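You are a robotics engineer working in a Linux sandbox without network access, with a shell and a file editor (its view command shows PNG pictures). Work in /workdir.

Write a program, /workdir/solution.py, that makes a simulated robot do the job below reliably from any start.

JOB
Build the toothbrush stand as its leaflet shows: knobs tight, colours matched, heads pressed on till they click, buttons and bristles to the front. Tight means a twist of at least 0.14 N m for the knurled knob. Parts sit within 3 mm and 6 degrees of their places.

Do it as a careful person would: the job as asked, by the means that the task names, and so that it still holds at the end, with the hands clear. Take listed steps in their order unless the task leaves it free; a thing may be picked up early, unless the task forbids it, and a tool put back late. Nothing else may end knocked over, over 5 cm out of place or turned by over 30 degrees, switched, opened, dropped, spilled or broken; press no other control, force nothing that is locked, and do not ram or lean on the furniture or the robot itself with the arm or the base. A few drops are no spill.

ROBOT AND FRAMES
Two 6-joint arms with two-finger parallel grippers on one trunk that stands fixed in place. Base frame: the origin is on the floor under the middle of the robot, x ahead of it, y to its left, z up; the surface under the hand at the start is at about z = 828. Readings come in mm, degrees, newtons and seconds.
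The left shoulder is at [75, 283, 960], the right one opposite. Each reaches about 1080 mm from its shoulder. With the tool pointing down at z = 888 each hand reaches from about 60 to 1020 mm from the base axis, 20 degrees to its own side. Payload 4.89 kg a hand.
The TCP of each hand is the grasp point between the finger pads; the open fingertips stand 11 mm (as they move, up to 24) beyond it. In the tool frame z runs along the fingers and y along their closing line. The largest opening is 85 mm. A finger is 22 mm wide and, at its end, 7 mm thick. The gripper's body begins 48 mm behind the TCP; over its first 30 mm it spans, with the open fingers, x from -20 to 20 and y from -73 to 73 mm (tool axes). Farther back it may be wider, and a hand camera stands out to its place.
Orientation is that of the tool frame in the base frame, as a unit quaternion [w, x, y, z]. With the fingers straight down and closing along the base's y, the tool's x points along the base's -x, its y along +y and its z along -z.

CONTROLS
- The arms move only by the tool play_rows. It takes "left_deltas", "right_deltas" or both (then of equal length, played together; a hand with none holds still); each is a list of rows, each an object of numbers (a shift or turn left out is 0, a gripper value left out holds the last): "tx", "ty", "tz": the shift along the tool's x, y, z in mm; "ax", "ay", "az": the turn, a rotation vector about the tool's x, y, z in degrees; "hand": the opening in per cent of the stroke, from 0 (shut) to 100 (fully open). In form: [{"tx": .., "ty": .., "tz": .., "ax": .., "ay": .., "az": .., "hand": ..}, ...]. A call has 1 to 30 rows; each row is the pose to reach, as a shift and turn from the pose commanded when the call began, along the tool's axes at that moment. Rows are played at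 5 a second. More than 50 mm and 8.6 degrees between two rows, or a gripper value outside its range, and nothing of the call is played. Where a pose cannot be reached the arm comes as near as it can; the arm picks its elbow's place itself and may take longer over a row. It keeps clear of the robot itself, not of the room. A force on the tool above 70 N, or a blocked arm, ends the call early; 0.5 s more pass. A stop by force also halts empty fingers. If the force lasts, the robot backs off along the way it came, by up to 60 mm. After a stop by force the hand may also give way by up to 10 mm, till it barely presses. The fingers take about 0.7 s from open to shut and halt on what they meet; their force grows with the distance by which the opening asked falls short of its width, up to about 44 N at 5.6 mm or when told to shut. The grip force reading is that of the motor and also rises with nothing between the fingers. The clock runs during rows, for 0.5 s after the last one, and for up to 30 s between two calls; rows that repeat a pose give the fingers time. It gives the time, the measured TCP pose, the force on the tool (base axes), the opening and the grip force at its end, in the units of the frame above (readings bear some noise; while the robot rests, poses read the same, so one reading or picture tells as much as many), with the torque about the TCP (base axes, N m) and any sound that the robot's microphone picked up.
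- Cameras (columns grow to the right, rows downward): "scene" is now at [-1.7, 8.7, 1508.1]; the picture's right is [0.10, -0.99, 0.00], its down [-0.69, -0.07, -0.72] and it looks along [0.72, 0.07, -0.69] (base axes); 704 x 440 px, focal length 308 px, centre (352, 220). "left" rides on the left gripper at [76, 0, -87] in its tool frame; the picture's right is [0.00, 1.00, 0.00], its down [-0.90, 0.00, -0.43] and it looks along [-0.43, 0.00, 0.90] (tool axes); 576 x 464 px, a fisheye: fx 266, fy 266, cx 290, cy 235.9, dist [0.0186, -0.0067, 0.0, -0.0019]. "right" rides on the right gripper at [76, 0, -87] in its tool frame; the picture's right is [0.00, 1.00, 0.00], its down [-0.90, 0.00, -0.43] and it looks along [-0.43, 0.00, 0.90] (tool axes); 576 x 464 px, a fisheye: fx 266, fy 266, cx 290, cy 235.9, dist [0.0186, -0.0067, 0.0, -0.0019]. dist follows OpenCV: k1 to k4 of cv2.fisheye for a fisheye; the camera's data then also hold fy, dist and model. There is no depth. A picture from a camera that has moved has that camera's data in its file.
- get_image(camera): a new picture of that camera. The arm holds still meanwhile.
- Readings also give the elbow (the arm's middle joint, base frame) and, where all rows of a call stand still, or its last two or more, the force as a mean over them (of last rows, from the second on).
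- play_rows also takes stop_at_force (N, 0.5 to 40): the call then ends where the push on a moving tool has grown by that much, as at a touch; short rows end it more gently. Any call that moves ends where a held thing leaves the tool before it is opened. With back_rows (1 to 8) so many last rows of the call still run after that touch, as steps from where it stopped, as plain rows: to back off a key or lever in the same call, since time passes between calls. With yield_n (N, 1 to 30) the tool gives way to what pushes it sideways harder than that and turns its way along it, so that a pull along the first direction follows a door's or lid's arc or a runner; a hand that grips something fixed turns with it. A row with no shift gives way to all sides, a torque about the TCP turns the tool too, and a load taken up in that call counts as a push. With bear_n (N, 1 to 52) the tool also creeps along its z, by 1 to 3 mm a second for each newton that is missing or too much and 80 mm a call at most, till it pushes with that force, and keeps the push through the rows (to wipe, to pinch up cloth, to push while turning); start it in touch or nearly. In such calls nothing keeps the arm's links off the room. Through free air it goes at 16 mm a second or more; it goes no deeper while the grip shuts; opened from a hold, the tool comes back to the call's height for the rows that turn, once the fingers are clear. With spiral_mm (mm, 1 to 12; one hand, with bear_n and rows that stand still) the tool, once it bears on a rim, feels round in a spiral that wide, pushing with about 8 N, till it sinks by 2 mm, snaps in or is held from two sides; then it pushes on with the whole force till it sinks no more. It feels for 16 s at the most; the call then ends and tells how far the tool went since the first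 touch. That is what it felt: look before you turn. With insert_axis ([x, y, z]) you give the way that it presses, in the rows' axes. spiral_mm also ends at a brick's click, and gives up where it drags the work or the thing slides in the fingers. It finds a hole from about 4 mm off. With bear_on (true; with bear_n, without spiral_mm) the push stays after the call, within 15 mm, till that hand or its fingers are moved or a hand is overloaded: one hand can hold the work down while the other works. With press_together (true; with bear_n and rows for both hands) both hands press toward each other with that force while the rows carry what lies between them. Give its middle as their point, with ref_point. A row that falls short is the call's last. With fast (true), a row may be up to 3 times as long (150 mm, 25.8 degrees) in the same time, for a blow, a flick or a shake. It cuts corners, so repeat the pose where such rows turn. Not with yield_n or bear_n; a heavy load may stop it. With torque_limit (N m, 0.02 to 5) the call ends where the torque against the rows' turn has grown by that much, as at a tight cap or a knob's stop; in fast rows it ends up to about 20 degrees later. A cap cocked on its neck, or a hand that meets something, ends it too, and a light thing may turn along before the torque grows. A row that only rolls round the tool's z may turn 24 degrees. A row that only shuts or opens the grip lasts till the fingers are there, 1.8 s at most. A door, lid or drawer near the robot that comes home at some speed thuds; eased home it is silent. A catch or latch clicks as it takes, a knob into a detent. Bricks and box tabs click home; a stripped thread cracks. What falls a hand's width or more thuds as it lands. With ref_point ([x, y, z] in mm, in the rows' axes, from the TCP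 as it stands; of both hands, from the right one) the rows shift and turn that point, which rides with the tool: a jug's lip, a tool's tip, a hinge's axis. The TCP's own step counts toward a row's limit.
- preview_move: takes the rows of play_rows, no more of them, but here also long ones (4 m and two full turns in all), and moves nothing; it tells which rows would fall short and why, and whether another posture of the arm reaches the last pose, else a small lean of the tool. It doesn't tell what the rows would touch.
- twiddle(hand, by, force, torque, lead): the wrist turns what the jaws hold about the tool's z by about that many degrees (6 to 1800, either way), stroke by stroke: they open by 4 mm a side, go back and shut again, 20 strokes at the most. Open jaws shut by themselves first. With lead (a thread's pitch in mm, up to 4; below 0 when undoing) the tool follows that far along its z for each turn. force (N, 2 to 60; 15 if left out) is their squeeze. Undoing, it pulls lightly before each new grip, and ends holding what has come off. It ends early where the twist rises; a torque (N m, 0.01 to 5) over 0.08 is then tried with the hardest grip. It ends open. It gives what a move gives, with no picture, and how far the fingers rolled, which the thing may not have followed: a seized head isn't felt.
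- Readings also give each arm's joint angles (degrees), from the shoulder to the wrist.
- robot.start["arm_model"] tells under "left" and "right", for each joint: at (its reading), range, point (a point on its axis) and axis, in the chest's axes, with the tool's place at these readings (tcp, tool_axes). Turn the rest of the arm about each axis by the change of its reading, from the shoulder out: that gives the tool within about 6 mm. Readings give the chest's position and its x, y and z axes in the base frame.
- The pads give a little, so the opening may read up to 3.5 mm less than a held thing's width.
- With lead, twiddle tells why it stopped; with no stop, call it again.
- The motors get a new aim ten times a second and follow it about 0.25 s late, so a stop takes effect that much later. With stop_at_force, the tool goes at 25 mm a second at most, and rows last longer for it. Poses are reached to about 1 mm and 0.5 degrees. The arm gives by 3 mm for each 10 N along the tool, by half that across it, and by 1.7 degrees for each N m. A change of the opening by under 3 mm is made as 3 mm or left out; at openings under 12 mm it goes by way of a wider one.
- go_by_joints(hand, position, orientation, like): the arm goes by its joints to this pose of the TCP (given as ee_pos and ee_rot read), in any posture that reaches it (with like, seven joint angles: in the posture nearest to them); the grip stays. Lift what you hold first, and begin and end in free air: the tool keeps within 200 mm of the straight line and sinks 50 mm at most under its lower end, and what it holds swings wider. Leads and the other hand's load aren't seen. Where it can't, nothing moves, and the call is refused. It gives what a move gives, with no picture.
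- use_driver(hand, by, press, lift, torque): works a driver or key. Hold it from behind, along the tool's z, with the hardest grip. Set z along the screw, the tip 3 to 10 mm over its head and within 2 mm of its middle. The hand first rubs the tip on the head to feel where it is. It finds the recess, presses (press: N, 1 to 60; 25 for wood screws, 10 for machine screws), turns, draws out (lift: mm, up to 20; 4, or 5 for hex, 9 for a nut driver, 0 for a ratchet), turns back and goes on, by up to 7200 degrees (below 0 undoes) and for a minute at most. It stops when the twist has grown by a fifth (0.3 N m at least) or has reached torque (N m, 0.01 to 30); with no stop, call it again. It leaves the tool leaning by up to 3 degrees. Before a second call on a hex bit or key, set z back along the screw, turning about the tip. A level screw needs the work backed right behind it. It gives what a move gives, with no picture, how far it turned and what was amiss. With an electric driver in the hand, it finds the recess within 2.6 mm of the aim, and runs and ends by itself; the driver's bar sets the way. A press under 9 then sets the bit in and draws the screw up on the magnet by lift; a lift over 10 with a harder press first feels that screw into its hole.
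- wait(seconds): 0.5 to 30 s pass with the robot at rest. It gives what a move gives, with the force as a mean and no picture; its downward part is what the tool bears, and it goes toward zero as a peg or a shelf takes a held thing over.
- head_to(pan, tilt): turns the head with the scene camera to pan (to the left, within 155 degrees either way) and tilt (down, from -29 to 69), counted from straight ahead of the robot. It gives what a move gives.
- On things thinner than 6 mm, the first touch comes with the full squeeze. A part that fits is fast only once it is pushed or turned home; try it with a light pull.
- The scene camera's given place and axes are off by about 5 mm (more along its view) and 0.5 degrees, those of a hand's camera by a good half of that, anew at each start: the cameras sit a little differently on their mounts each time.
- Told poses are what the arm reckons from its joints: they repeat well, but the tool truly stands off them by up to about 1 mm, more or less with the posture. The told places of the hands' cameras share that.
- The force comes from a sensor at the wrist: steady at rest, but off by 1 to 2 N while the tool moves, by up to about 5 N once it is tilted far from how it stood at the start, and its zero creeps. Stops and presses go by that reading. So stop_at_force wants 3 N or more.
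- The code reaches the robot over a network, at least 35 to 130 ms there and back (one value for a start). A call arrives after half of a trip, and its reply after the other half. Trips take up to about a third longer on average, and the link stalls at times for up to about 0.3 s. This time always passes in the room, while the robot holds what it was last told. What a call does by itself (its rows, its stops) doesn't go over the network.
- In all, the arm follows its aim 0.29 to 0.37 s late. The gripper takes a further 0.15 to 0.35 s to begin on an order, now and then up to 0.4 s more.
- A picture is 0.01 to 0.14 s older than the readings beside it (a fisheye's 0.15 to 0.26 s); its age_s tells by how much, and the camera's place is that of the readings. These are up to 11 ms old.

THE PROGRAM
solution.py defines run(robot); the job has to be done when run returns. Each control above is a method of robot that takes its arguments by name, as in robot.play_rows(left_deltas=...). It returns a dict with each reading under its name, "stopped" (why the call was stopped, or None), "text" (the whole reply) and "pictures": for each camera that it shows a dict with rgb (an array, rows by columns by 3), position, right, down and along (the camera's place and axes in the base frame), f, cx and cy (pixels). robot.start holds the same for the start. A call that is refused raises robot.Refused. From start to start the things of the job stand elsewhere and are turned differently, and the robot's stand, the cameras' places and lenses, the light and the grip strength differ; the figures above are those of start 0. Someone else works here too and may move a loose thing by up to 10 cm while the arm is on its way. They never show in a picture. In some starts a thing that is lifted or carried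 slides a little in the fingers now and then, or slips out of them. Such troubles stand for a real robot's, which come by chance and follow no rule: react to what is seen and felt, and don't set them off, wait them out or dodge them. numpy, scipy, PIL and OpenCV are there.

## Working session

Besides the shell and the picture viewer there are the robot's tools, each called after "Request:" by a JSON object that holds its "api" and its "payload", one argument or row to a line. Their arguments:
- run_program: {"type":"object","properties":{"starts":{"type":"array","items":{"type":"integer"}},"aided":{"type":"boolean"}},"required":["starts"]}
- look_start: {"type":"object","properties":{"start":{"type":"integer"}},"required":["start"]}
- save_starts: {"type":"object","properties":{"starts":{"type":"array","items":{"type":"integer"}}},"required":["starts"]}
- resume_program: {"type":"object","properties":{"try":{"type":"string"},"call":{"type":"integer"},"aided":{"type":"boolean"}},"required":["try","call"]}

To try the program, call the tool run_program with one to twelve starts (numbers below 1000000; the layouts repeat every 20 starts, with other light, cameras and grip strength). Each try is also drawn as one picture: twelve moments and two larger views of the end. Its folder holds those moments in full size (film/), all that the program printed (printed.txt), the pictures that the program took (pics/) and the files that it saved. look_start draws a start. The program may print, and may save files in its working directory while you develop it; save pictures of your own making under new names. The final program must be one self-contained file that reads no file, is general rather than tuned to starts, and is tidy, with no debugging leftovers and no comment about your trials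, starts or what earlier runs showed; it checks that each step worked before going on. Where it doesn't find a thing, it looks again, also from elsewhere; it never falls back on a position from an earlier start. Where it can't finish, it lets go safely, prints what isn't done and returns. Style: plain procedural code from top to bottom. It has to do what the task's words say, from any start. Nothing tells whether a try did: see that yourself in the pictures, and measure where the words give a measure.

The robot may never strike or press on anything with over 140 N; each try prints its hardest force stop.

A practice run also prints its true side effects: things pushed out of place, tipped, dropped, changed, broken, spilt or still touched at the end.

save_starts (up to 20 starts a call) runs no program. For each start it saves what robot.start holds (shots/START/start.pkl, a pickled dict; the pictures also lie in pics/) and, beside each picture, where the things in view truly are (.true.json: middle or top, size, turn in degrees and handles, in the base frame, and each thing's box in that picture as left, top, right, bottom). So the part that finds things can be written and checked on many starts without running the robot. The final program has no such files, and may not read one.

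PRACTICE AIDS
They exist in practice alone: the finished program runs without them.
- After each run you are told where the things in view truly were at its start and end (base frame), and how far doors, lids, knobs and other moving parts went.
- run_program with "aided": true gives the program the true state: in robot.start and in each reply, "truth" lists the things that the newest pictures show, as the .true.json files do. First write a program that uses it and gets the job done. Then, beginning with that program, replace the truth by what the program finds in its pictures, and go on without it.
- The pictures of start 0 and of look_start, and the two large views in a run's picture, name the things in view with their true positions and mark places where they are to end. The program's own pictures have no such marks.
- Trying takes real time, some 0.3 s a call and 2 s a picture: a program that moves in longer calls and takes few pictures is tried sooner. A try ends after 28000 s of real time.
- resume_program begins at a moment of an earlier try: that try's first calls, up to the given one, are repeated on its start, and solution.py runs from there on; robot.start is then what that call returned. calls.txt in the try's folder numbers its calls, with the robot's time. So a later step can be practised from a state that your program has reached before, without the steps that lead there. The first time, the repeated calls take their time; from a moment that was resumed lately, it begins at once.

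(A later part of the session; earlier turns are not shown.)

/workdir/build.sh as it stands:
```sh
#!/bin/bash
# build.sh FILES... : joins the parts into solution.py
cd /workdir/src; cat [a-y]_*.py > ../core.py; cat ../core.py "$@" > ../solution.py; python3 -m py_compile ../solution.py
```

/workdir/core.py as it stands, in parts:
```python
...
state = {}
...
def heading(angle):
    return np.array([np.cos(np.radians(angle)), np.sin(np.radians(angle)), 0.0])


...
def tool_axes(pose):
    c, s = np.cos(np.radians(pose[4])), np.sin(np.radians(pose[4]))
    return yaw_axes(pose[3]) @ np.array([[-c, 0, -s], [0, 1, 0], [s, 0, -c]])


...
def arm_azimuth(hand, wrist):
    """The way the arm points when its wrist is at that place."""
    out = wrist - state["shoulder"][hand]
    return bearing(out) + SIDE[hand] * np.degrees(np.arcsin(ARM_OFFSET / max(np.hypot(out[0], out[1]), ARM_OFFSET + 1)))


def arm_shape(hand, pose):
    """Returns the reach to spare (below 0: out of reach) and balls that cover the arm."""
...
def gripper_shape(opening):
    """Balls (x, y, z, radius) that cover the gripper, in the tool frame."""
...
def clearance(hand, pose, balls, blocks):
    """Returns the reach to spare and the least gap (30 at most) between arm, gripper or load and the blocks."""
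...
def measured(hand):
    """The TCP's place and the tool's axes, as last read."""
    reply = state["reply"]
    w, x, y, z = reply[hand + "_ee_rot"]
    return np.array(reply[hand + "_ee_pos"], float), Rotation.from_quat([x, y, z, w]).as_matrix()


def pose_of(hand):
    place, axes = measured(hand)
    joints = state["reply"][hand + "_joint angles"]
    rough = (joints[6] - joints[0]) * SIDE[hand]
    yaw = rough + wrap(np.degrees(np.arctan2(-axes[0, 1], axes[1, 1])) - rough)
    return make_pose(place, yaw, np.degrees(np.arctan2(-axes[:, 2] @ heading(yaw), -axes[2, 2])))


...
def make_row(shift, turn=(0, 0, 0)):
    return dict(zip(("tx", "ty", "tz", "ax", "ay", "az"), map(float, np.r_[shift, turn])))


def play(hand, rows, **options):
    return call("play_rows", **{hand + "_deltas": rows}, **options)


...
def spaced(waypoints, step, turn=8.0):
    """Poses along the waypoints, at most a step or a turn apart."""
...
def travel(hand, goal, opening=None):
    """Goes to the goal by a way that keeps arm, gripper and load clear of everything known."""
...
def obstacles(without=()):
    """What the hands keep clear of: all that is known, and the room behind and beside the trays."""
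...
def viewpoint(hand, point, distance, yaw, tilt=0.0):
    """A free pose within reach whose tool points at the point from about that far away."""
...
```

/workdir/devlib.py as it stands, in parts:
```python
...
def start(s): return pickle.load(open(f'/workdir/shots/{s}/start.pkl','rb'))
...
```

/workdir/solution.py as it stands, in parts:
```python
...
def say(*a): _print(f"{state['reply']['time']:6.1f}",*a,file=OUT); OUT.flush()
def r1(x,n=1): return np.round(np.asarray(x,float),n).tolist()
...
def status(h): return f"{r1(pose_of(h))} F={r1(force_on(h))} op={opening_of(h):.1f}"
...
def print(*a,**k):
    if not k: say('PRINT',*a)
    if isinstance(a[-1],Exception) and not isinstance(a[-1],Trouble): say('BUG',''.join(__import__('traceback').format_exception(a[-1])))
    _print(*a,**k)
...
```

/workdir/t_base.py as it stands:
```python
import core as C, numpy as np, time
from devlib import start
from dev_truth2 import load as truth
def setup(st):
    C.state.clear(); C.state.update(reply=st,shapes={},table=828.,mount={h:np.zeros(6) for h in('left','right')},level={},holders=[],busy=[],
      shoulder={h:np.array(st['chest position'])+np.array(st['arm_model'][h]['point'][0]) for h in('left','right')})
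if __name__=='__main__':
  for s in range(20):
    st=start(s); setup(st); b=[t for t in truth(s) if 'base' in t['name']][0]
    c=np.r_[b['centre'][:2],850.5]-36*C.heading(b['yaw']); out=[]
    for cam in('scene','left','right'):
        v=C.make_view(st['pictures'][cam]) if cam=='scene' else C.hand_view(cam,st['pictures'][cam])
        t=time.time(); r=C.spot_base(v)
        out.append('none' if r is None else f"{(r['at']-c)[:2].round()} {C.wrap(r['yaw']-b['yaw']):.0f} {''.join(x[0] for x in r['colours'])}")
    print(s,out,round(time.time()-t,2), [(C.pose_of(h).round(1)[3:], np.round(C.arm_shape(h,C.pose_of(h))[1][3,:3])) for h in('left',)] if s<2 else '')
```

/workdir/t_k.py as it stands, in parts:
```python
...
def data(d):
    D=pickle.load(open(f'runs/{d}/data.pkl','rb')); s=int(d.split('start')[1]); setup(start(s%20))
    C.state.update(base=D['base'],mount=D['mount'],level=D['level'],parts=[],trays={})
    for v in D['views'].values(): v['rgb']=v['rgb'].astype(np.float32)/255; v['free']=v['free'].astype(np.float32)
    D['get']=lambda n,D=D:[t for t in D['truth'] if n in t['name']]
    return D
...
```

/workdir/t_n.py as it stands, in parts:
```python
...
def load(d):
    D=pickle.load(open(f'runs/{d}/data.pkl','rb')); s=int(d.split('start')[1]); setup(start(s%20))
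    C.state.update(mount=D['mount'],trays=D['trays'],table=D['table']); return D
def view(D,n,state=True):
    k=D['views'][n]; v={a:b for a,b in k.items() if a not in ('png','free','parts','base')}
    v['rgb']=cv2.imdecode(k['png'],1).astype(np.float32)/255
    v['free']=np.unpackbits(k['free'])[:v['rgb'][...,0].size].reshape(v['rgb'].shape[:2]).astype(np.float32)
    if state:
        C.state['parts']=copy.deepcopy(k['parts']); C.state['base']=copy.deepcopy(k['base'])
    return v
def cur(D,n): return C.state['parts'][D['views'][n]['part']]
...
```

Request:
{"api": "run_program", "payload": {
  "starts": [268,269,270,271,272,273,274,275],
  "aided": true
}}

```text
start 268: the program ran to its end; ended at 582 s after 294 calls; force stops 0; side effects: none; picture: runs/047_start268/film.png
truly, at the start (base frame, mm): toothbrush stand base middle [658.0, -12.0, 876.0], turned -87.0 degrees; spacer tube middle [593.0, 428.0, 859.0], turned 13.0 degrees; spacer tube middle [586.0, 298.0, 859.0], turned 62.0 degrees; bamboo rack plate middle [730.0, 320.0, 850.0], turned -85.0 degrees; rinsing beaker middle [633.0, 233.0, 874.0], turned -14.0 degrees; blue brush handle middle [702.0, -382.0, 907.0], turned -96.0 degrees; pink brush handle middle [716.0, -259.0, 907.0], turned -96.0 degrees; green brush handle middle [696.0, -444.0, 907.0], turned -96.0 degrees; orange brush handle middle [709.0, -321.0, 907.0], turned -96.0 degrees; knurled knob middle [608.0, 340.0, 841.0], turned -85.0 degrees; knurled knob middle [663.0, 345.0, 841.0], turned -85.0 degrees; blue brush head middle [612.0, -310.0, 866.0], turned -96.0 degrees; pink brush head middle [599.0, -433.0, 866.0], turned -96.0 degrees; green brush head middle [619.0, -248.0, 866.0], turned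 -96.0 degrees; orange brush head middle [606.0, -372.0, 866.0], turned -96.0 degrees; toothbrush tray middle [656.0, -346.0, 841.0], turned -96.0 degrees
truly, at the end (base frame, mm): toothbrush stand base middle [658.0, -12.0, 876.0], turned -87.0 degrees; spacer tube middle [652.0, 129.0, 877.0], turned 59.0 degrees; spacer tube middle [662.0, -82.0, 877.0], turned -45.0 degrees; bamboo rack plate middle [657.0, 24.0, 909.0], turned -88.0 degrees; rinsing beaker middle [633.0, 233.0, 874.0], turned -14.0 degrees; blue brush handle middle [702.0, -382.0, 907.0], turned -96.0 degrees; pink brush handle middle [716.0, -259.0, 907.0], turned -96.0 degrees; green brush handle middle [696.0, -444.0, 907.0], turned -96.0 degrees; orange brush handle middle [709.0, -321.0, 907.0], turned -96.0 degrees; knurled knob middle [661.0, -82.0, 927.0], turned -114.0 degrees; knurled knob middle [652.0, 130.0, 927.0], turned -40.0 degrees; blue brush head middle [612.0, -310.0, 866.0], turned -96.0 degrees; pink brush head middle [599.0, -433.0, 866.0], turned -96.0 degrees; green brush head middle [619.0, -248.0, 866.0], turned -96.0 degrees; orange brush head middle [606.0, -372.0, 866.0], turned -96.0 degrees; toothbrush tray middle [656.0, -346.0, 841.0], turned -96.0 degrees
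truly, parts that move: top centre bench drawer slides from 0 (shut) to 380 (open) mm: 0 at the start, 0 to 0 on the way, 0 at the end
Mishap: the knob is not where it was
Not done: blue handle, pink handle, green handle, orange handle, blue head, pink head, green head, orange head, beaker

start 269: the program ran to its end; ended at 653 s after 301 calls; force stops 0; side effects: none; picture: runs/047_start269/film.png
truly, at the start (base frame, mm): toothbrush stand base middle [678.0, 32.0, 876.0], turned -91.0 degrees; spacer tube middle [674.0, 419.0, 859.0], turned 31.0 degrees; spacer tube middle [626.0, 422.0, 859.0], turned -143.0 degrees; bamboo rack plate middle [779.0, 350.0, 850.0], turned -90.0 degrees; rinsing beaker middle [666.0, 314.0, 874.0], turned -9.0 degrees; blue brush handle middle [743.0, -330.0, 907.0], turned -89.0 degrees; pink brush handle middle [740.0, -206.0, 907.0], turned -89.0 degrees; green brush handle middle [744.0, -392.0, 907.0], turned -89.0 degrees; orange brush handle middle [741.0, -268.0, 907.0], turned -89.0 degrees; knurled knob middle [659.0, 380.0, 841.0], turned -90.0 degrees; knurled knob middle [714.0, 380.0, 841.0], turned -90.0 degrees; blue brush head middle [644.0, -270.0, 866.0], turned -89.0 degrees; pink brush head middle [648.0, -394.0, 866.0], turned -89.0 degrees; green brush head middle [643.0, -208.0, 866.0], turned -89.0 degrees; orange brush head middle [646.0, -332.0, 866.0], turned -89.0 degrees; toothbrush tray middle [692.0, -300.0, 841.0], turned -89.0 degrees
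truly, at the end (base frame, mm): toothbrush stand base middle [678.0, 31.0, 876.0], turned -91.0 degrees; spacer tube middle [679.0, 173.0, 877.0], turned -15.0 degrees; spacer tube middle [677.0, -38.0, 877.0], turned -135.0 degrees; bamboo rack plate middle [678.0, 67.0, 909.0], turned -91.0 degrees; rinsing beaker middle [708.0, 271.0, 874.0], turned -14.0 degrees; blue brush handle middle [743.0, -330.0, 907.0], turned -89.0 degrees; pink brush handle middle [740.0, -206.0, 907.0], turned -89.0 degrees; green brush handle middle [744.0, -392.0, 907.0], turned -89.0 degrees; orange brush handle middle [741.0, -268.0, 907.0], turned -89.0 degrees; knurled knob middle [677.0, -39.0, 927.0], turned -42.0 degrees; knurled knob middle [680.0, 173.0, 927.0], turned -41.0 degrees; blue brush head middle [682.0, 345.0, 866.0], turned -90.0 degrees; pink brush head middle [740.0, 363.0, 840.0], turned 131.0 degrees; green brush head middle [643.0, -208.0, 866.0], turned -89.0 degrees; orange brush head middle [646.0, -332.0, 866.0], turned -89.0 degrees
Not done: blue handle, pink handle, green handle, orange handle, blue head, pink head, green head, orange head, beaker

start 270: the program ran to its end; ended at 551 s after 268 calls; force stops 0; side effects: none; picture: runs/047_start270/film.png
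truly, at the start (base frame, mm): toothbrush stand base middle [697.0, 88.0, 876.0], turned -90.0 degrees; spacer tube middle [623.0, 465.0, 859.0], turned -120.0 degrees; spacer tube middle [716.0, 520.0, 859.0], turned 86.0 degrees; bamboo rack plate middle [775.0, 403.0, 850.0], turned -90.0 degrees; rinsing beaker middle [679.0, 312.0, 874.0], turned 40.0 degrees; blue brush handle middle [763.0, -291.0, 907.0], turned -95.0 degrees; pink brush handle middle [773.0, -167.0, 907.0], turned -95.0 degrees; green brush handle middle [757.0, -352.0, 907.0], turned -95.0 degrees; orange brush handle middle [768.0, -229.0, 907.0], turned -95.0 degrees; knurled knob middle [655.0, 433.0, 841.0], turned -90.0 degrees; knurled knob middle [710.0, 433.0, 841.0], turned -90.0 degrees; blue brush head middle [671.0, -221.0, 866.0], turned -95.0 degrees; pink brush head middle [661.0, -344.0, 866.0], turned -95.0 degrees; green brush head middle [676.0, -159.0, 866.0], turned -95.0 degrees; orange brush head middle [666.0, -283.0, 866.0], turned -95.0 degrees; stand parts tray middle [710.0, 403.0, 837.0], turned -90.0 degrees
truly, at the end (base frame, mm): toothbrush stand base middle [697.0, 88.0, 876.0], turned -90.0 degrees; spacer tube middle [698.0, 231.0, 877.0], turned -121.0 degrees; spacer tube middle [697.0, 18.0, 877.0], turned 27.0 degrees; bamboo rack plate middle [697.0, 124.0, 909.0], turned -90.0 degrees; rinsing beaker middle [679.0, 312.0, 874.0], turned 40.0 degrees; blue brush handle middle [763.0, -291.0, 907.0], turned -95.0 degrees; pink brush handle middle [773.0, -167.0, 907.0], turned -95.0 degrees; green brush handle middle [757.0, -352.0, 907.0], turned -95.0 degrees; orange brush handle middle [768.0, -229.0, 907.0], turned -95.0 degrees; knurled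 knob middle [697.0, 18.0, 927.0], turned -42.0 degrees; knurled knob middle [698.0, 230.0, 927.0], turned -41.0 degrees; blue brush head middle [610.0, -3.0, 835.0], turned 110.0 degrees; pink brush head middle [632.0, -67.0, 862.0], turned -91.0 degrees; green brush head middle [676.0, -159.0, 866.0], turned -95.0 degrees; orange brush head middle [666.0, -283.0, 866.0], turned -95.0 degrees
Mishap: the left hand was stopped: stopped in row 6 (left hand): the held thing left the tool; the commanded pose is now the measured one
Not done: blue handle, pink handle, green handle, orange handle, blue head, pink head, green head, orange head, beaker

start 271: the program ran to its end; ended at 1398 s after 667 calls; force stops 0; side effects: none; picture: runs/047_start271/film.png
truly, at the start (base frame, mm): toothbrush stand base middle [775.0, -31.0, 876.0], turned -92.0 degrees; spacer tube middle [680.0, 395.0, 859.0], turned -86.0 degrees; spacer tube middle [730.0, 406.0, 859.0], turned 13.0 degrees; bamboo rack plate middle [826.0, 289.0, 850.0], turned -94.0 degrees; rinsing beaker middle [726.0, 232.0, 874.0], turned -94.0 degrees; blue brush handle middle [811.0, -399.0, 907.0], turned -90.0 degrees; pink brush handle middle [812.0, -275.0, 907.0], turned -90.0 degrees; green brush handle middle [811.0, -461.0, 907.0], turned -90.0 degrees; orange brush handle middle [811.0, -337.0, 907.0], turned -90.0 degrees; knurled knob middle [709.0, 328.0, 841.0], turned -94.0 degrees; knurled knob middle [764.0, 324.0, 841.0], turned -94.0 degrees; blue brush head middle [714.0, -336.0, 866.0], turned -90.0 degrees; pink brush head middle [714.0, -460.0, 866.0], turned -90.0 degrees; green brush head middle [715.0, -274.0, 866.0], turned -90.0 degrees; orange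 brush head middle [714.0, -398.0, 866.0], turned -90.0 degrees; toothbrush tray middle [761.0, -368.0, 841.0], turned -90.0 degrees
truly, at the end (base frame, mm): toothbrush stand base middle [775.0, -31.0, 876.0], turned -91.0 degrees; spacer tube middle [773.0, -101.0, 877.0], turned 45.0 degrees; spacer tube middle [778.0, 111.0, 877.0], turned -179.0 degrees; bamboo rack plate middle [775.0, 4.0, 909.0], turned -92.0 degrees; rinsing beaker middle [726.0, 232.0, 874.0], turned -94.0 degrees; blue brush handle middle [811.0, -399.0, 907.0], turned -90.0 degrees; pink brush handle middle [812.0, -275.0, 907.0], turned -90.0 degrees; green brush handle middle [811.0, -461.0, 907.0], turned -90.0 degrees; orange brush handle middle [811.0, -337.0, 907.0], turned -90.0 degrees; knurled knob middle [679.0, 4.0, 839.0], turned 75.0 degrees; knurled knob middle [778.0, 111.0, 927.0], turned -42.0 degrees; blue brush head middle [714.0, -336.0, 866.0], turned -90.0 degrees; pink brush head middle [714.0, -460.0, 866.0], turned -90.0 degrees; green brush head middle [715.0, -274.0, 866.0], turned -90.0 degrees; orange brush head middle [714.0, -398.0, 866.0], turned -90.0 degrees
truly, parts that move: top centre bench drawer slides from 0 (shut) to 380 (open) mm: 0 at the start, 0 to 0 on the way, 0 at the end
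Mishap: the fingers missed the knob
Mishap: the knob does not go into its place
Mishap: the fingers missed the knob
Mishap: the fingers missed the knob
Mishap: the fingers missed the knob
Mishap: the fingers missed the knob
Mishap: the fingers missed the knob
Mishap: the fingers missed the knob
Not done: knob, blue handle, pink handle, green handle, orange handle, blue head, pink head, green head, orange head, beaker

start 272: the program ran to its end; ended at 658 s after 300 calls; force stops 0; side effects: none; picture: runs/047_start272/film.png
truly, at the start (base frame, mm): toothbrush stand base middle [643.0, 29.0, 876.0], turned -84.0 degrees; spacer tube middle [599.0, 323.0, 859.0], turned 39.0 degrees; spacer tube middle [625.0, 284.0, 859.0], turned 123.0 degrees; bamboo rack plate middle [685.0, 343.0, 850.0], turned -94.0 degrees; rinsing beaker middle [555.0, 261.0, 874.0], turned 151.0 degrees; blue brush handle middle [671.0, -329.0, 907.0], turned -90.0 degrees; pink brush handle middle [671.0, -205.0, 907.0], turned -90.0 degrees; green brush handle middle [670.0, -391.0, 907.0], turned -90.0 degrees; orange brush handle middle [671.0, -267.0, 907.0], turned -90.0 degrees; knurled knob middle [568.0, 382.0, 841.0], turned -94.0 degrees; knurled knob middle [623.0, 378.0, 841.0], turned -94.0 degrees; blue brush head middle [574.0, -267.0, 866.0], turned -90.0 degrees; pink brush head middle [573.0, -391.0, 866.0], turned -90.0 degrees; green brush head middle [574.0, -205.0, 866.0], turned -90.0 degrees; orange brush head middle [574.0, -329.0, 866.0], turned -90.0 degrees; toothbrush tray middle [621.0, -298.0, 841.0], turned -90.0 degrees
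truly, at the end (base frame, mm): 
Mishap: the fingers missed the spacer
Mishap: there is no way to take the spacer
Mishap: there is no way to take the spacer
Not done: spacer, plate, knob, knob, blue handle, pink handle, green handle, orange handle, blue head, pink head, green head, orange head, beaker

start 273: the program ran to its end; ended at 807 s after 421 calls; force stops 2, the hardest at 193 N; side effects: tb green head is still touched; tb orange is still touched; picture: runs/047_start273/film.png
truly, at the start (base frame, mm): toothbrush stand base middle [738.0, 121.0, 876.0], turned -86.0 degrees; spacer tube middle [647.0, 439.0, 859.0], turned 85.0 degrees; spacer tube middle [632.0, 546.0, 860.0], turned 157.0 degrees; bamboo rack plate middle [795.0, 460.0, 850.0], turned -90.0 degrees; rinsing beaker middle [690.0, 365.0, 874.0], turned -132.0 degrees; blue brush handle middle [748.0, -241.0, 907.0], turned -94.0 degrees; pink brush handle middle [756.0, -117.0, 907.0], turned -94.0 degrees; green brush handle middle [745.0, -303.0, 907.0], turned -94.0 degrees; orange brush handle middle [752.0, -179.0, 907.0], turned -94.0 degrees; knurled knob middle [675.0, 490.0, 841.0], turned -90.0 degrees; knurled knob middle [730.0, 490.0, 841.0], turned -90.0 degrees; blue brush head middle [656.0, -173.0, 866.0], turned -94.0 degrees; pink brush head middle [648.0, -297.0, 866.0], turned -94.0 degrees; green brush head middle [659.0, -111.0, 866.0], turned -94.0 degrees; orange brush head middle [652.0, -235.0, 866.0], turned -94.0 degrees; toothbrush tray middle [700.0, -207.0, 841.0], turned -94.0 degrees
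truly, at the end (base frame, mm): toothbrush stand base middle [738.0, 121.0, 876.0], turned -86.0 degrees; spacer tube middle [727.0, 262.0, 877.0], turned -56.0 degrees; spacer tube middle [743.0, 51.0, 877.0], turned 161.0 degrees; bamboo rack plate middle [735.0, 156.0, 909.0], turned -85.0 degrees; rinsing beaker middle [690.0, 368.0, 874.0], turned -130.0 degrees; blue brush handle middle [825.0, -274.0, 907.0], turned -88.0 degrees; pink brush handle middle [844.0, -152.0, 907.0], turned -92.0 degrees; green brush handle middle [814.0, -335.0, 907.0], turned -88.0 degrees; orange brush handle middle [839.0, -214.0, 908.0], turned -86.0 degrees; knurled knob middle [743.0, 51.0, 927.0], turned -40.0 degrees; knurled knob middle [727.0, 263.0, 927.0], turned -30.0 degrees; blue brush head middle [651.0, -28.0, 836.0], turned 55.0 degrees; pink brush head middle [709.0, -176.0, 840.0], turned -1.0 degrees; green brush head middle [748.0, -136.0, 866.0], turned -111.0 degrees; orange brush head middle [729.0, -259.0, 866.0], turned -102.0 degrees; toothbrush tray middle [780.0, -236.0, 841.0], turned -99.0 degrees
Looking elsewhere: the right hand was stopped: stopped in row 5 (right hand): the force on the tool passed its limit at 193 N (the readings are from after the stop); the commanded pose is now the measured one
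Looking elsewhere: the right hand was stopped: stopped in row 1 (right hand): the force on the tool passed its limit at 135 N (the readings are from after the stop); the commanded pose is now the measured one
Looking elsewhere: the robot refused: row 1 steps farther than a row can; nothing moved
Looking elsewhere: the robot refused: row 1 steps farther than a row can; nothing moved
Looking elsewhere: the robot refused: row 1 steps farther than a row can; nothing moved
Looking elsewhere: the robot refused: row 1 steps farther than a row can; nothing moved
Looking elsewhere: the robot refused: row 1 steps farther than a row can; nothing moved
Looking elsewhere: the robot refused: row 1 steps farther than a row can; nothing moved
Looking elsewhere: the robot refused: row 1 steps farther than a row can; nothing moved
Looking elsewhere: the robot refused: row 1 steps farther than a row can; nothing moved
Looking elsewhere: the robot refused: row 1 steps farther than a row can; nothing moved
Looking elsewhere: the robot refused: row 1 steps farther than a row can; nothing moved
Stopped: the robot refused: row 1 steps farther than a row can; nothing moved
Not done: blue handle, pink handle, green handle, orange handle, blue head, pink head, green head, orange head, beaker

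start 274: the program ran to its end; ended at 962 s after 453 calls; force stops 0; side effects: none; picture: runs/047_start274/film.png
truly, at the start (base frame, mm): toothbrush stand base middle [667.0, 31.0, 876.0], turned -101.0 degrees; spacer tube middle [588.0, 278.0, 859.0], turned -157.0 degrees; spacer tube middle [621.0, 439.0, 859.0], turned -12.0 degrees; bamboo rack plate middle [743.0, 356.0, 850.0], turned -92.0 degrees; rinsing beaker middle [646.0, 294.0, 874.0], turned -92.0 degrees; blue brush handle middle [714.0, -321.0, 907.0], turned -90.0 degrees; pink brush handle middle [714.0, -197.0, 907.0], turned -90.0 degrees; green brush handle middle [714.0, -383.0, 907.0], turned -90.0 degrees; orange brush handle middle [714.0, -259.0, 907.0], turned -90.0 degrees; knurled knob middle [606.0, 390.0, 841.0], turned -96.0 degrees; knurled knob middle [679.0, 388.0, 841.0], turned -92.0 degrees; blue brush head middle [617.0, -259.0, 866.0], turned -90.0 degrees; pink brush head middle [617.0, -383.0, 866.0], turned -90.0 degrees; green brush head middle [617.0, -197.0, 866.0], turned -90.0 degrees; orange brush head middle [617.0, -321.0, 866.0], turned -90.0 degrees; stand parts tray middle [678.0, 358.0, 837.0], turned -92.0 degrees
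truly, at the end (base frame, mm): toothbrush stand base middle [667.0, 30.0, 876.0], turned -101.0 degrees; spacer tube middle [654.0, -39.0, 877.0], turned 168.0 degrees; spacer tube middle [693.0, 170.0, 877.0], turned 4.0 degrees; bamboo rack plate middle [674.0, 65.0, 909.0], turned -101.0 degrees; rinsing beaker middle [657.0, 340.0, 874.0], turned -94.0 degrees; blue brush handle middle [714.0, -321.0, 907.0], turned -90.0 degrees; pink brush handle middle [714.0, -197.0, 907.0], turned -90.0 degrees; green brush handle middle [714.0, -383.0, 907.0], turned -90.0 degrees; orange brush handle middle [714.0, -259.0, 907.0], turned -90.0 degrees; knurled knob middle [621.0, 389.0, 841.0], turned -94.0 degrees; knurled knob middle [605.0, 364.0, 843.0], turned 152.0 degrees; blue brush head middle [617.0, -259.0, 866.0], turned -90.0 degrees; pink brush head middle [617.0, -383.0, 866.0], turned -90.0 degrees; green brush head middle [617.0, -197.0, 866.0], turned -90.0 degrees; orange brush head middle [617.0, -321.0, 866.0], turned -90.0 degrees; toothbrush tray middle [664.0, -290.0, 841.0], turned -90.0 degrees
 as the tool got
Mishap: the left hand was stopped: stopped in row 5 (left hand): the force on the tool changed by as much as was asked; the commanded pose now lies on the row's line, as far along as the tool got
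Mishap: the left hand was stopped: stopped in row 4 (left hand): the force on the tool changed by as much as was asked; the commanded pose now lies on the row's line, as far along as the tool got
Mishap: the left hand was stopped: stopped in row 5 (left hand): the force on the tool changed by as much as was asked; the commanded pose now lies on the row's line, as far along as the tool got
Mishap: the left hand was stopped: stopped in row 5 (left hand): the force on the tool changed by as much as was asked; the commanded pose now lies on the row's line, as far along as the tool got
Mishap: the left hand was stopped: stopped in row 5 (left hand): the force on the tool changed by as much as was asked; the commanded pose now lies on the row's line, as far along as the tool got
Mishap: the left hand was stopped: stopped in row 4 (left hand): the force on the tool changed by as much as was asked; the commanded pose now lies on the row's line, as far along as the tool got
Mishap: the left hand was stopped: stopped in row 5 (left hand): the force on the tool changed by as much as was asked; the commanded pose now lies on the row's line, as far along as the tool got
Mishap: the left hand was stopped: stopped in row 4 (left hand): the force on the tool changed by as much as was asked; the commanded pose now lies on the row's line, as far along as the tool got
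Mishap: the left hand was stopped: stopped in row 5 (left hand): the force on the tool changed by as much as was asked; the commanded pose now lies on the row's line, as far along as the tool got
Mishap: the left hand was stopped: stopped in row 4 (left hand): the force on the tool changed by as much as was asked; the commanded pose now lies on the row's line, as far along as the tool got
Mishap: the left hand was stopped: stopped in row 4 (left hand): the force on the tool changed by as much as was asked; the commanded pose now lies on the row's line, as far along as the tool got
Mishap: the left hand was stopped: stopped in row 5 (left hand): the force on the tool changed by as much as was asked; the commanded pose now lies on the row's line, as far along as the tool got
Not done: knob, knob, blue handle, pink handle, green handle, orange handle, blue head, pink head, green head, orange head, beaker

start 275: the program ran to its end; ended at 349 s after 173 calls; force stops 0; side effects: none; picture: runs/047_start275/film.png
truly, at the start (base frame, mm): toothbrush stand base middle [679.0, 28.0, 876.0], turned -87.0 degrees; spacer tube middle [569.0, 345.0, 859.0], turned 95.0 degrees; spacer tube middle [586.0, 459.0, 859.0], turned 166.0 degrees; bamboo rack plate middle [717.0, 344.0, 850.0], turned -94.0 degrees; rinsing beaker middle [646.0, 277.0, 874.0], turned -94.0 degrees; blue brush handle middle [714.0, -321.0, 907.0], turned -90.0 degrees; pink brush handle middle [714.0, -197.0, 907.0], turned -90.0 degrees; green brush handle middle [714.0, -383.0, 907.0], turned -90.0 degrees; orange brush handle middle [714.0, -259.0, 907.0], turned -90.0 degrees; knurled knob middle [599.0, 383.0, 841.0], turned -94.0 degrees; knurled knob middle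 [654.0, 379.0, 841.0], turned -94.0 degrees; blue brush head middle [617.0, -259.0, 866.0], turned -90.0 degrees; pink brush head middle [617.0, -383.0, 866.0], turned -90.0 degrees; green brush head middle [617.0, -197.0, 866.0], turned -90.0 degrees; orange brush head middle [617.0, -321.0, 866.0], turned -90.0 degrees; toothbrush tray middle [664.0, -290.0, 841.0], turned -90.0 degrees
truly, at the end (base frame, mm): toothbrush stand base middle [679.0, 28.0, 876.0], turned -87.0 degrees; spacer tube middle [569.0, 345.0, 859.0], turned 95.0 degrees; spacer tube middle [677.0, 355.0, 860.0], turned -144.0 degrees; bamboo rack plate middle [717.0, 344.0, 850.0], turned -94.0 degrees; rinsing beaker middle [646.0, 277.0, 874.0], turned -94.0 degrees; blue brush handle middle [714.0, -321.0, 907.0], turned -90.0 degrees; pink brush handle middle [714.0, -197.0, 907.0], turned -90.0 degrees; green brush handle middle [714.0, -383.0, 907.0], turned -90.0 degrees; orange brush handle middle [714.0, -259.0, 907.0], turned -90.0 degrees; knurled knob middle [599.0, 383.0, 841.0], turned -94.0 degrees; knurled knob middle [654.0, 379.0, 841.0], turned -94.0 degrees; blue brush head middle [617.0, -259.0, 866.0], turned -90.0 degrees; pink brush head middle [617.0, -383.0, 866.0], turned -90.0 degrees; green brush head middle [617.0, -197.0, 866.0], turned -90.0 degrees; orange brush head middle [617.0, -321.0, 866.0], turned -90.0 degrees; stand parts tray middle [652.0, 349.0, 837.0], turned -94.0 degrees
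truly, parts that move: ultraviolet box lid turns from 0 (shut) to 100 (open) degrees: -0 at the start, -0 to -0 on the way, -0 at the end; ultraviolet box start button slides from 0 (shut) to 3 (open) mm: -0 at the start, -0 to -0 on the way, -0 at the end
Not done: spacer, spacer, plate, knob, knob, blue handle, pink handle, green handle, orange handle, blue head, pink head, green head, orange head, beaker
```

```bash
cd /workdir; grep -n "" runs/047_start273/out.txt | awk -F: '$1>0' | grep -n -A60 "DROPPED.*head" | cut -c1-260 | head -90
```

```text
134:134: 674.6 DROPPED blue head [([56.0, -80.0, 15.0], 58.0, 83)]
135-135: 687.9  find blue head False 0.0  0.24(42) 0.22(37) 0.33(57) 0.26(44) 0.26(45) 0.20(35) v82
136-136: 687.9  lying blue head True [646.3, -276.1, 839.5] [-0.84, 0.53, 0.12] err [1.8, -0.9, -0.5] yaw 179.5 lean 83.3/83 0.95(165) 0.29(51) 0.25(43) 0.16(28) v82
137-137: 708.6  find blue head False [646.3, -276.1, 839.5] err [1.8, -0.9, -0.5] yaw 179.5 lean 83.3/83 0.24(42) 0.23(39) 0.31(53) 0.22(37) 0.29(49) 0.13(23) v87
138-138: 708.6  lying blue head True [646.6, -275.9, 840.1] [-0.85, 0.52, 0.1] err [1.9, -1.1, -0.7] yaw -179.8 lean 84.5/83 0.91(159) 0.31(54) 0.91(159) 0.29(50) v87
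139-139: 708.6  examined True err [1.9, -1.1, -0.7] yaw -179.8 lean 84.5/83 [-0.85, 0.52, 0.1]
140-140: 708.6  plan None
141-141: 708.6  plan None
142-142: 708.6  plan ('right', [620.0, -259.0, 862.0, -32.0, -35.0], -90, [634.0, 87.0, 828.0], 0)
143-143: 708.6  plan_for True
144-144: 708.6  PINCH ('left', [595.0, -241.0, 864.0, -50.0, -20.0], 36, [632.0, -16.0, 860.0, -50.0, -20.0]) [-0.85, 0.52, 0.1]
145-145: 724.4  pinched [596.8, -240.5, 864.7, -50.1, -20.3] F=[2.7, 1.3, -0.5] op=13.7
146-146: 738.2  moved clear [652.5, -33.7, 841.4]
147-147: 748.6  find blue head False 0.0  0.27(46) 0.29(50) 0.28(48) 0.26(45) 0.35(60) 0.20(35) v90
148-148: 748.6  lying blue head True [681.0, -49.1, 837.0] [-0.83, 0.55, -0.04] err [1.6, -2.3, -0.5] yaw -178.5 lean 92.5/94 0.93(161) 0.38(66) v90
149-149: 769.0  find blue head False [681.0, -49.1, 837.0] err [1.6, -2.3, -0.5] yaw -178.5 lean 92.5/94 0.20(50) 0.24(69) 0.28(78) 0.18(51) 0.14(39) 0.15(43) v95
150-150: 769.0  lying blue head True [679.8, -49.3, 837.4] [-0.82, 0.57, -0.08] err [1.1, -1.8, -1.5] yaw 180.0 lean 94.9/94 0.89(234) 0.33(94) 0.89(234) 0.29(83) v95
151-151: 769.0  examined True err [1.1, -1.8, -1.5] yaw 180.0 lean 94.9/94 [-0.82, 0.57, -0.08]
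152-152: 769.0  plan ('left', [654.0, -31.0, 857.0, -35.0, -35.0], -90, [634.0, 87.0, 828.0], 0)
153-153: 769.0 after True
154-154: 769.0  plan None
155-155: 769.0  plan None
156-156: 769.0  plan ('right', [649.0, -296.0, 889.0, -4.0, -20.0], 145, [654.0, -205.0, 874.0], 90)
157-157: 779.0  find pink head True [647.0, -297.9, 832.0] err [1.0, 0.1, 0.0] yaw -0.6 lean 0.0/0 0.95(54) 0.96(55) 0.68(39) 0.96(55) v96
158-158: 784.2  took True [646.7, -298.3, 888.1, -3.4, -20.1] F=[0.8, 0.2, 1.4] op=12.7
159:159: 800.8 DROPPED pink head [([-18.0, -79.0, 15.0], 54.0, 85)]
160-160: 802.5     > play_rows ['stops so far: 1, the hardest at 193 N', 'stopped in row 5 (right hand): the force on the tool passed its limit at 193 N (the readings are from after the stop); the commanded pose is now the measured one']
161-161: 802.5   ! travel the right hand was stopped: stopped in row 5 (right hand): the force on the tool passed its limit at 193 N (the readings are from after the stop); the commanded pose is now the measured one 
162-162: 802.5 PRINT Looking elsewhere: the right hand was stopped: stopped in row 5 (right hand): the force on the tool passed its limit at 193 N (the readings are from after the stop); the commanded pose is now the measured one
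163-163: 805.0     > play_rows ['stops so far: 2, the hardest at 193 N', 'stopped in row 1 (right hand): the force on the tool passed its limit at 135 N (the readings are from after the stop); the commanded pose is now the measured one']
164-164: 805.0   ! travel the right hand was stopped: stopped in row 1 (right hand): the force on the tool passed its limit at 135 N (the readings are from after the stop); the commanded pose is now the measured one 
165-165: 805.0 PRINT Looking elsewhere: the right hand was stopped: stopped in row 1 (right hand): the force on the tool passed its limit at 135 N (the readings are from after the stop); the commanded pose is now the measured one
166-166: 805.0   ! call the robot refused: row 1 steps farther than a row can; nothing moved 
167-167: 805.0   ! travel the robot refused: row 1 steps farther than a row can; nothing moved 
168-168: 805.0 PRINT Looking elsewhere: the robot refused: row 1 steps farther than a row can; nothing moved
169-169: 805.0   ! call the robot refused: row 1 steps farther than a row can; nothing moved 
170-170: 805.0   ! travel the robot refused: row 1 steps farther than a row can; nothing moved 
171-171: 805.0 PRINT Looking elsewhere: the robot refused: row 1 steps farther than a row can; nothing moved
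172-172: 805.0   ! call the robot refused: row 1 steps farther than a row can; nothing moved 
173-173: 805.0   ! travel the robot refused: row 1 steps farther than a row can; nothing moved 
174-174: 805.0 PRINT Looking elsewhere: the robot refused: row 1 steps farther than a row can; nothing moved
175-175: 805.0   ! call the robot refused: row 1 steps farther than a row can; nothing moved 
176-176: 805.0   ! travel the robot refused: row 1 steps farther than a row can; nothing moved 
177-177: 805.0 PRINT Looking elsewhere: the robot refused: row 1 steps farther than a row can; nothing moved
178-178: 805.0   ! call the robot refused: row 1 steps farther than a row can; nothing moved 
179-179: 805.0   ! travel the robot refused: row 1 steps farther than a row can; nothing moved 
180-180: 805.0 PRINT Looking elsewhere: the robot refused: row 1 steps farther than a row can; nothing moved
181-181: 805.0   ! call the robot refused: row 1 steps farther than a row can; nothing moved 
182-182: 805.0   ! travel the robot refused: row 1 steps farther than a row can; nothing moved 
183-183: 805.0 PRINT Looking elsewhere: the robot refused: row 1 steps farther than a row can; nothing moved
184-184: 805.0   ! call the robot refused: row 1 steps farther than a row can; nothing moved 
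185-185: 805.0   ! travel the robot refused: row 1 steps farther than a row can; nothing moved 
186-186: 805.0 PRINT Looking elsewhere: the robot refused: row 1 steps farther than a row can; nothing moved
187-187: 805.0   ! call the robot refused: row 1 steps farther than a row can; nothing moved 
188-188: 805.0   ! travel the robot refused: row 1 steps farther than a row can; nothing moved 
189-189: 805.0 PRINT Looking elsewhere: the robot refused: row 1 steps farther than a row can; nothing moved
190-190: 805.0   ! call the robot refused: row 1 steps farther than a row can; nothing moved 
191-191: 805.0   ! travel the robot refused: row 1 steps farther than a row can; nothing moved 
192-192: 805.0 PRINT Looking elsewhere: the robot refused: row 1 steps farther than a row can; nothing moved
193-193: 805.0   ! call the robot refused: row 1 steps farther than a row can; nothing moved 
194-194: 805.0   ! travel the robot refused: row 1 steps farther than a row can; nothing moved 
195-195: 805.0 PRINT Looking elsewhere: the robot refused: row 1 steps farther than a row can; nothing moved
196-196: 805.0   ! call the robot refused: row 1 steps farther than a row can; nothing moved 
197-197: 805.0   ! travel the robot refused: row 1 steps farther than a row can; nothing moved 
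198-198: 805.0 PRINT Stopped: the robot refused: row 1 steps farther than a row can; nothing moved
199-199: 805.0 PRINT Not done: blue handle, pink handle, green handle, orange handle, blue head, pink head, green head, orange head, beaker
200-200: 805.0 END
```

View /workdir/runs/047_start273/film.png

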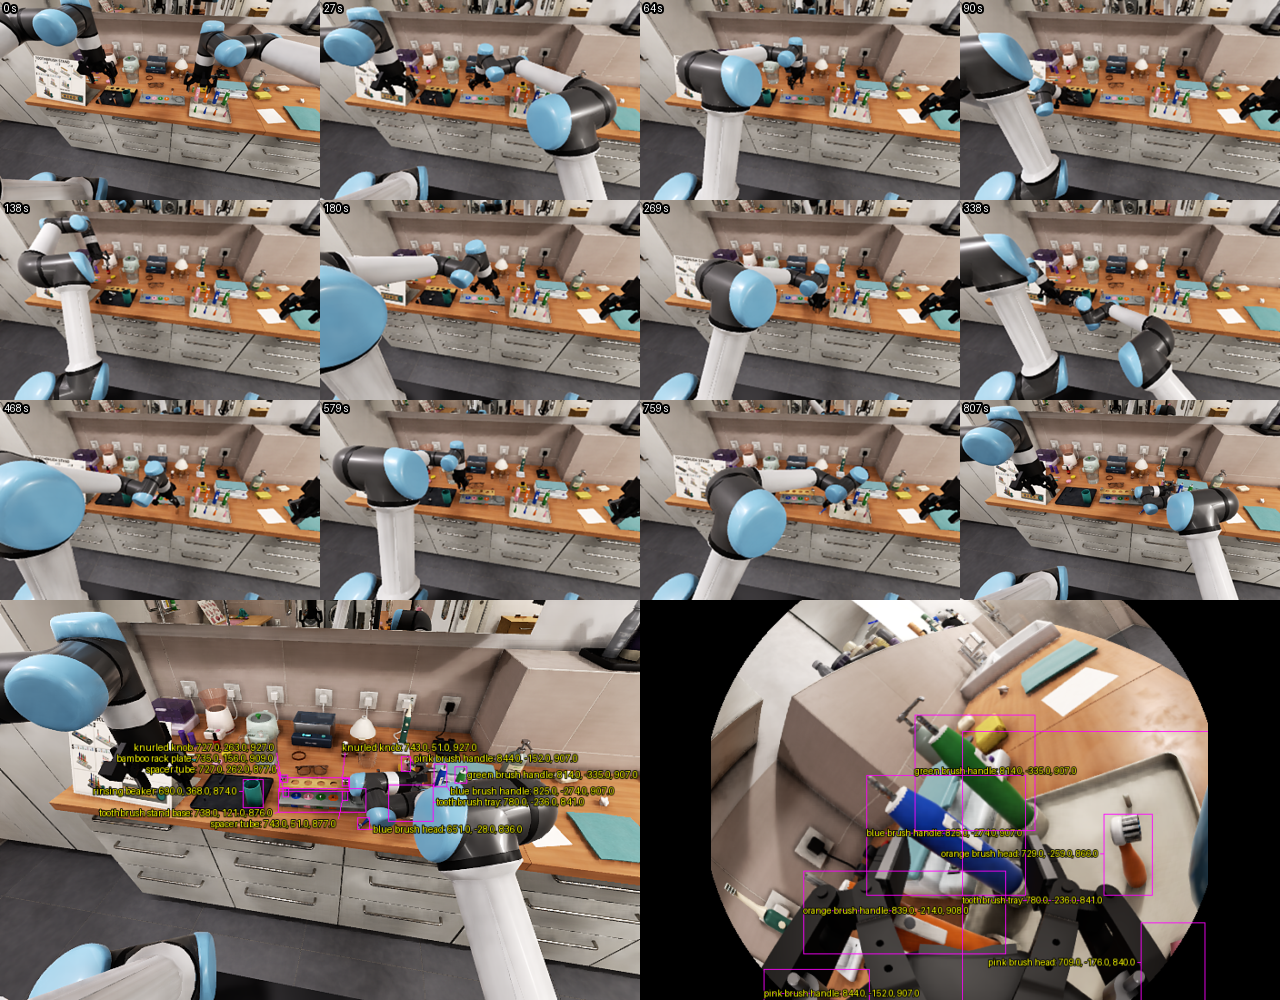

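```bash
cd /workdir; ls runs/047_start273/; grep -n "" runs/047_start273/calls.txt | tail -32 | cut -c1-330; python - <<'EOF'
from t_n import *
D=load('047_start273'); print(len(D['views']), D['views'][-1]['time'], D['trays'])
EOF
cat runs/047_start273/printed.txt | head -5; ls runs/047_start273/pics | tail -3; tail -c 1500 runs/047_start273/pics/$(ls runs/047_start273/pics | grep json | tail -1)
```

```text
calls.txt
data.pkl
film
film.png
out.txt
pics
printed.txt
solution.py
379:379 734.5 s play_rows
380:380 736.3 s play_rows
381:381 738.2 s play_rows
382:382 741.0 s play_rows
383:383 741.0 s get_image
384:384 744.2 s play_rows
385:385 744.3 s get_image
386:386 748.6 s play_rows
387:387 748.7 s get_image
388:388 755.3 s play_rows
389:389 755.3 s get_image
390:390 759.1 s play_rows
391:391 759.2 s get_image
392:392 762.1 s play_rows
393:393 762.2 s get_image
394:394 765.2 s play_rows
395:395 765.3 s get_image
396:396 769.0 s play_rows
397:397 769.1 s get_image
398:398 776.1 s play_rows
399:399 779.0 s play_rows
400:400 779.1 s get_image
401:401 782.4 s play_rows
402:402 784.2 s play_rows
403:403 786.1 s play_rows
404:404 795.0 s play_rows
405:405 797.3 s play_rows
406:406 798.8 s play_rows
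407:407 800.8 s play_rows
408:408 800.8 s get_image
409:409 802.5 s play_rows
410:410 805.0 s play_rows
97 779.0 {'right': {'at': array([ 700.05004099, -206.51599846,  828.73420899]), 'yaw': -94.0}, 'left': {'at': array([728.64071507, 459.54740714, 828.03399811]), 'yaw': np.float64(-90.2461148525569), 'room': np.float64(175.0)}}
Looking elsewhere: the right hand was stopped: stopped in row 5 (right hand): the force on the tool passed its limit at 193 N (the readings are from after the stop); the commanded pose is now the measured one
Looking elsewhere: the right hand was stopped: stopped in row 1 (right hand): the force on the tool passed its limit at 135 N (the readings are from after the stop); the commanded pose is now the measured one
Looking elsewhere: the robot refused: row 1 steps farther than a row can; nothing moved
Looking elsewhere: the robot refused: row 1 steps farther than a row can; nothing moved
Looking elsewhere: the robot refused: row 1 steps farther than a row can; nothing moved
449_right.png
458_right.json
458_right.png
{"position": [563.4, -141.3, 1046.2], "right": [-0.5723, -0.8201, -0.0016], "down": [-0.5835, 0.4086, -0.7017], "along": [0.5761, -0.4006, -0.7125], "f": 266.0, "cx": 290.0, "cy": 235.9, "fy": 266.0, "dist": [0.0186, -0.0067, 0.0, -0.0019], "model": "fisheye", "age_s": 0.215}
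```

```bash
cd /workdir; cat > t_y.py <<'EOF'
from t_n import *
from scipy.spatial.transform import Rotation as R
D=load('047_start273'); C.state.update(edge=D['edge'],holders=D['holders'],working='right')
v=view(D,96); p=cur(D,96); p.pop('at')
right=np.array([-0.5723, -0.8201, -0.0016]); down=np.array([-0.5835, 0.4086, -0.7017]); along=np.array([0.5761, -0.4006, -0.7125])
x=-0.9*down-0.43*along; z=-0.43*down+0.9*along; A=np.stack([x/np.linalg.norm(x),right,z/np.linalg.norm(z)],1); P=np.array([563.4, -141.3, 1046.2])-A@C.CAMERA
q=R.from_matrix(A).as_quat()
C.state['reply']=dict(C.state['reply'],right_ee_pos=P,right_ee_rot=[q[3],*q[:3]],right_opening=27.); C.state['reply']['right_joint angles']=[0]*6+[-145]
s=C.pose_of('right'); print(s.round(1),D['edge'])
g=C.viewpoint('right',np.array([654,-205,868.]),200,0,-15); print(g.round())
def gl(hand,way,opening,step):
    print(np.round(way))
    for pose in C.spaced([s]+way,step):
        sp,arm=C.arm_shape(hand,pose); ax=C.tool_axes(pose); w=arm[0,:3]; az=C.arm_azimuth(hand,w)
        print(pose.round(),round(sp),C.clearance(hand,pose,C.gripper_shape(85),C.obstacles())[1].round(),'wrist',w.round(),'knuckle',arm[1,:3].round(),'az',round(az),'j5',round(np.degrees(np.arcsin(ax[:,2]@C.heading(az+90)))))
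C.glide=gl; C.travel('right',g,85)
print(C.state['robot'].start['arm_model']['right'] if 'robot' in C.state and hasattr(C.state['robot'],'start') else start(13)['arm_model']['right'])
EOF
python t_y.py
```

```text
[ 609.4 -173.2  945.1  145.1   70.1] 573.5630837340626
[ 602. -205. 1061.    0.  -15.]
[[ 602. -205. 1061.    0.  -15.]]Traceback (most recent call last):
  File "/workdir/t_y.py", line 16, in <module>
    C.glide=gl; C.travel('right',g,85)
                ~~~~~~~~^^^^^^^^^^^^^^
  File "/workdir/core.py", line 408, in travel
    glide(hand, best[1], opening, step)
    ~~~~~^^^^^^^^^^^^^^^^^^^^^^^^^^^^^^
  File "/workdir/t_y.py", line 15, in gl
    print(pose.round(),round(sp),C.clearance(hand,pose,C.gripper_shape(85),C.obstacles())[1].round(),'wrist',w.round(),'knuckle',arm[1,:3].round(),'az',round(az),'j5',round(np.degrees(np.arcsin(ax[:,2]@C.heading(az+90)))))
                                 ^^^^^^^^^^^^^^^^^^^^^^^^^^^^^^^^^^^^^^^^^^^^^^^^^^^^^^^^^^^^^^^^^
AttributeError: 'float' object has no attribute 'round'
```

```bash
cd /workdir; sed -i "s/C.clearance(hand,pose,C.gripper_shape(85),C.obstacles())\[1\].round()/round(C.clearance(hand,pose,C.gripper_shape(85),C.obstacles())[1])/" t_y.py; python t_y.py
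```

```text
[ 609.4 -173.2  945.1  145.1   70.1] 573.5630837340626
[ 602. -205. 1061.    0.  -15.]
[[ 602. -205. 1061.    0.  -15.]]
[ 609. -175.  950.  138.   66.] 199 30 wrist [ 443.  -28. 1048.] knuckle [372. -71. 993.] az 31 j5 -61
[ 609. -176.  956.  132.   62.] 218 30 wrist [ 466.  -16. 1068.] knuckle [ 385.  -65. 1035.] az 31 j5 -61
[ 608. -178.  961.  125.   58.] 243 30 wrist [ 489.   -9. 1087.] knuckle [ 404.  -60. 1074.] az 31 j5 -58
[ 608. -179.  966.  119.   55.] 271 30 wrist [ 513.   -6. 1106.] knuckle [ 427.  -56. 1109.] az 30 j5 -55
[ 608. -180.  971.  112.   51.] 264 30 wrist [ 537.   -7. 1125.] knuckle [ 450.  -54. 1138.] az 29 j5 -50
[ 607. -182.  977.  106.   47.] 240 30 wrist [ 560.  -12. 1142.] knuckle [ 473.  -56. 1163.] az 27 j5 -46
[ 607. -183.  982.   99.   43.] 220 30 wrist [ 581.  -20. 1159.] knuckle [ 494.  -62. 1185.] az 26 j5 -41
[ 607. -185.  987.   92.   39.] 204 30 wrist [ 601.  -32. 1175.] knuckle [ 513.  -71. 1204.] az 24 j5 -36
[ 606. -186.  993.   86.   35.] 192 30 wrist [ 617.  -47. 1190.] knuckle [ 529.  -83. 1220.] az 22 j5 -31
[ 606. -188.  998.   79.   31.] 185 30 wrist [ 630.  -64. 1204.] knuckle [ 541.  -97. 1235.] az 20 j5 -26
[ 606. -189. 1003.   73.   28.] 181 30 wrist [ 639.  -82. 1218.] knuckle [ 549. -113. 1247.] az 19 j5 -22
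[ 605. -191. 1008.   66.   24.] 180 30 wrist [ 645. -102. 1230.] knuckle [ 553. -130. 1258.] az 17 j5 -18
[ 605. -192. 1014.   59.   20.] 183 30 wrist [ 647. -121. 1241.] knuckle [ 554. -147. 1266.] az 15 j5 -14
[ 605. -193. 1019.   53.   16.] 190 30 wrist [ 645. -140. 1252.] knuckle [ 550. -163. 1273.] az 14 j5 -10
[ 605. -195. 1024.   46.   12.] 199 30 wrist [ 640. -158. 1261.] knuckle [ 543. -179. 1278.] az 12 j5 -7
[ 604. -196. 1030.   40.    8.] 210 30 wrist [ 631. -174. 1269.] knuckle [ 533. -193. 1282.] az 11 j5 -4
[ 604. -198. 1035.   33.    4.] 224 30 wrist [ 619. -188. 1276.] knuckle [ 521. -205. 1283.] az 10 j5 -2
[ 604. -199. 1040.   26.    0.] 238 30 wrist [ 605. -198. 1282.] knuckle [ 507. -214. 1283.] az 9 j5 0
[ 603. -201. 1045.   20.   -3.] 254 30 wrist [ 590. -206. 1287.] knuckle [ 491. -220. 1281.] az 8 j5 1
[ 603. -202. 1051.   13.   -7.] 269 30 wrist [ 573. -209. 1291.] knuckle [ 475. -223. 1278.] az 8 j5 1
[ 603. -204. 1056.    7.  -11.] 278 30 wrist [ 556. -209. 1293.] knuckle [ 459. -224. 1274.] az 9 j5 0
[ 602. -205. 1061.    0.  -15.] 265 30 wrist [ 540. -205. 1295.] knuckle [ 444. -221. 1269.] az 9 j5 -2
{'at': [18.98, 9.8, 0.0, 82.68, 92.51, 89.99, 18.99], 'range': [[-170.0, 170.0], [-95.0, 112.0], [0.0, 0.0], [2.0, 164.0], [-66.0, 273.0], [-170.0, 170.0], [-175.0, 175.0]], 'point': [[60.0, -420.0, 0.0], [15.1, -289.5, 0.0], [15.1, -289.5, 0.0], [126.2, -389.8, 418.8], [496.5, -262.5, 401.8], [455.2, -142.4, 401.8], [549.8, -109.9, 301.8]], 'axis': [[0.0, 0.0, 1.0], [-0.3252, 0.9457, 0.0], [0.0, 0.0, 0.0], [-0.3252, 0.9457, 0.0], [0.3252, -0.9457, 0.0], [-0.9457, -0.3252, -0.0005], [0.0004, 0.0003, -1.0]], 'slides': [False, False, False, False, False, False, False], 'tcp': [549.9, -109.8, 159.8], 'tool_axes': [[-1.0, 0.0003, -0.0004], [0.0003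, 1.0, 0.0003], [0.0004, 0.0003, -1.0]]}
```

```bash
cd /workdir; cat > src/z_res.py <<'EOF'
def J(h): return f"{status(h)} J={state['reply'][h+'_joint angles']} elbow={state['reply'][h+'_elbow']}"
def begin2(robot,run,n=-1):
    D=pickle.load(open('/workdir/runs/%s/data.pkl'%run,'rb')); k=D['views'][n]
    state.clear(); state.update(robot=robot,reply=robot.start,shapes={},busy=[],shoulder={'left':np.array([60.,420,960]),'right':np.array([60.,-420,960])})
    state.update(mount=D['mount'],trays=D['trays'],table=D['table'],base=k['base'],parts=k['parts'],working=k['hand'],edge=D['edge'],holders=D['holders'])
def run(robot):
    begin2(robot,'047_start273'); h='right'
    say(J(h))
    s=pose_of(h); P=spaced([s,np.array([602,-205,1061,0,-15.])],45)
    for p in P[:6]:
        place,axes=measured(h)
        rows=[make_row(axes.T@(p[:3]-place),Rotation.from_matrix(axes.T@tool_axes(p)).as_rotvec(degrees=True))]
        say(r1(p),robot.preview_move(right_deltas=rows)['text'][:600])
        play(h,rows); say(J(h))
EOF
./build.sh dev.txt z_res.py; grep -n "shoulder" src/j_main.py; python - <<'EOF'
from devlib import start
s=start(13); print(s['chest position'],s['arm_model']['right']['point'][0])
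EOF
```

```text
12:                 shoulder={hand: np.add(start["chest position"], start["arm_model"][hand]["point"][0]) for hand in hands})
[-0.1, 0.2, 960.0] [60.0, -420.0, 0.0]
```

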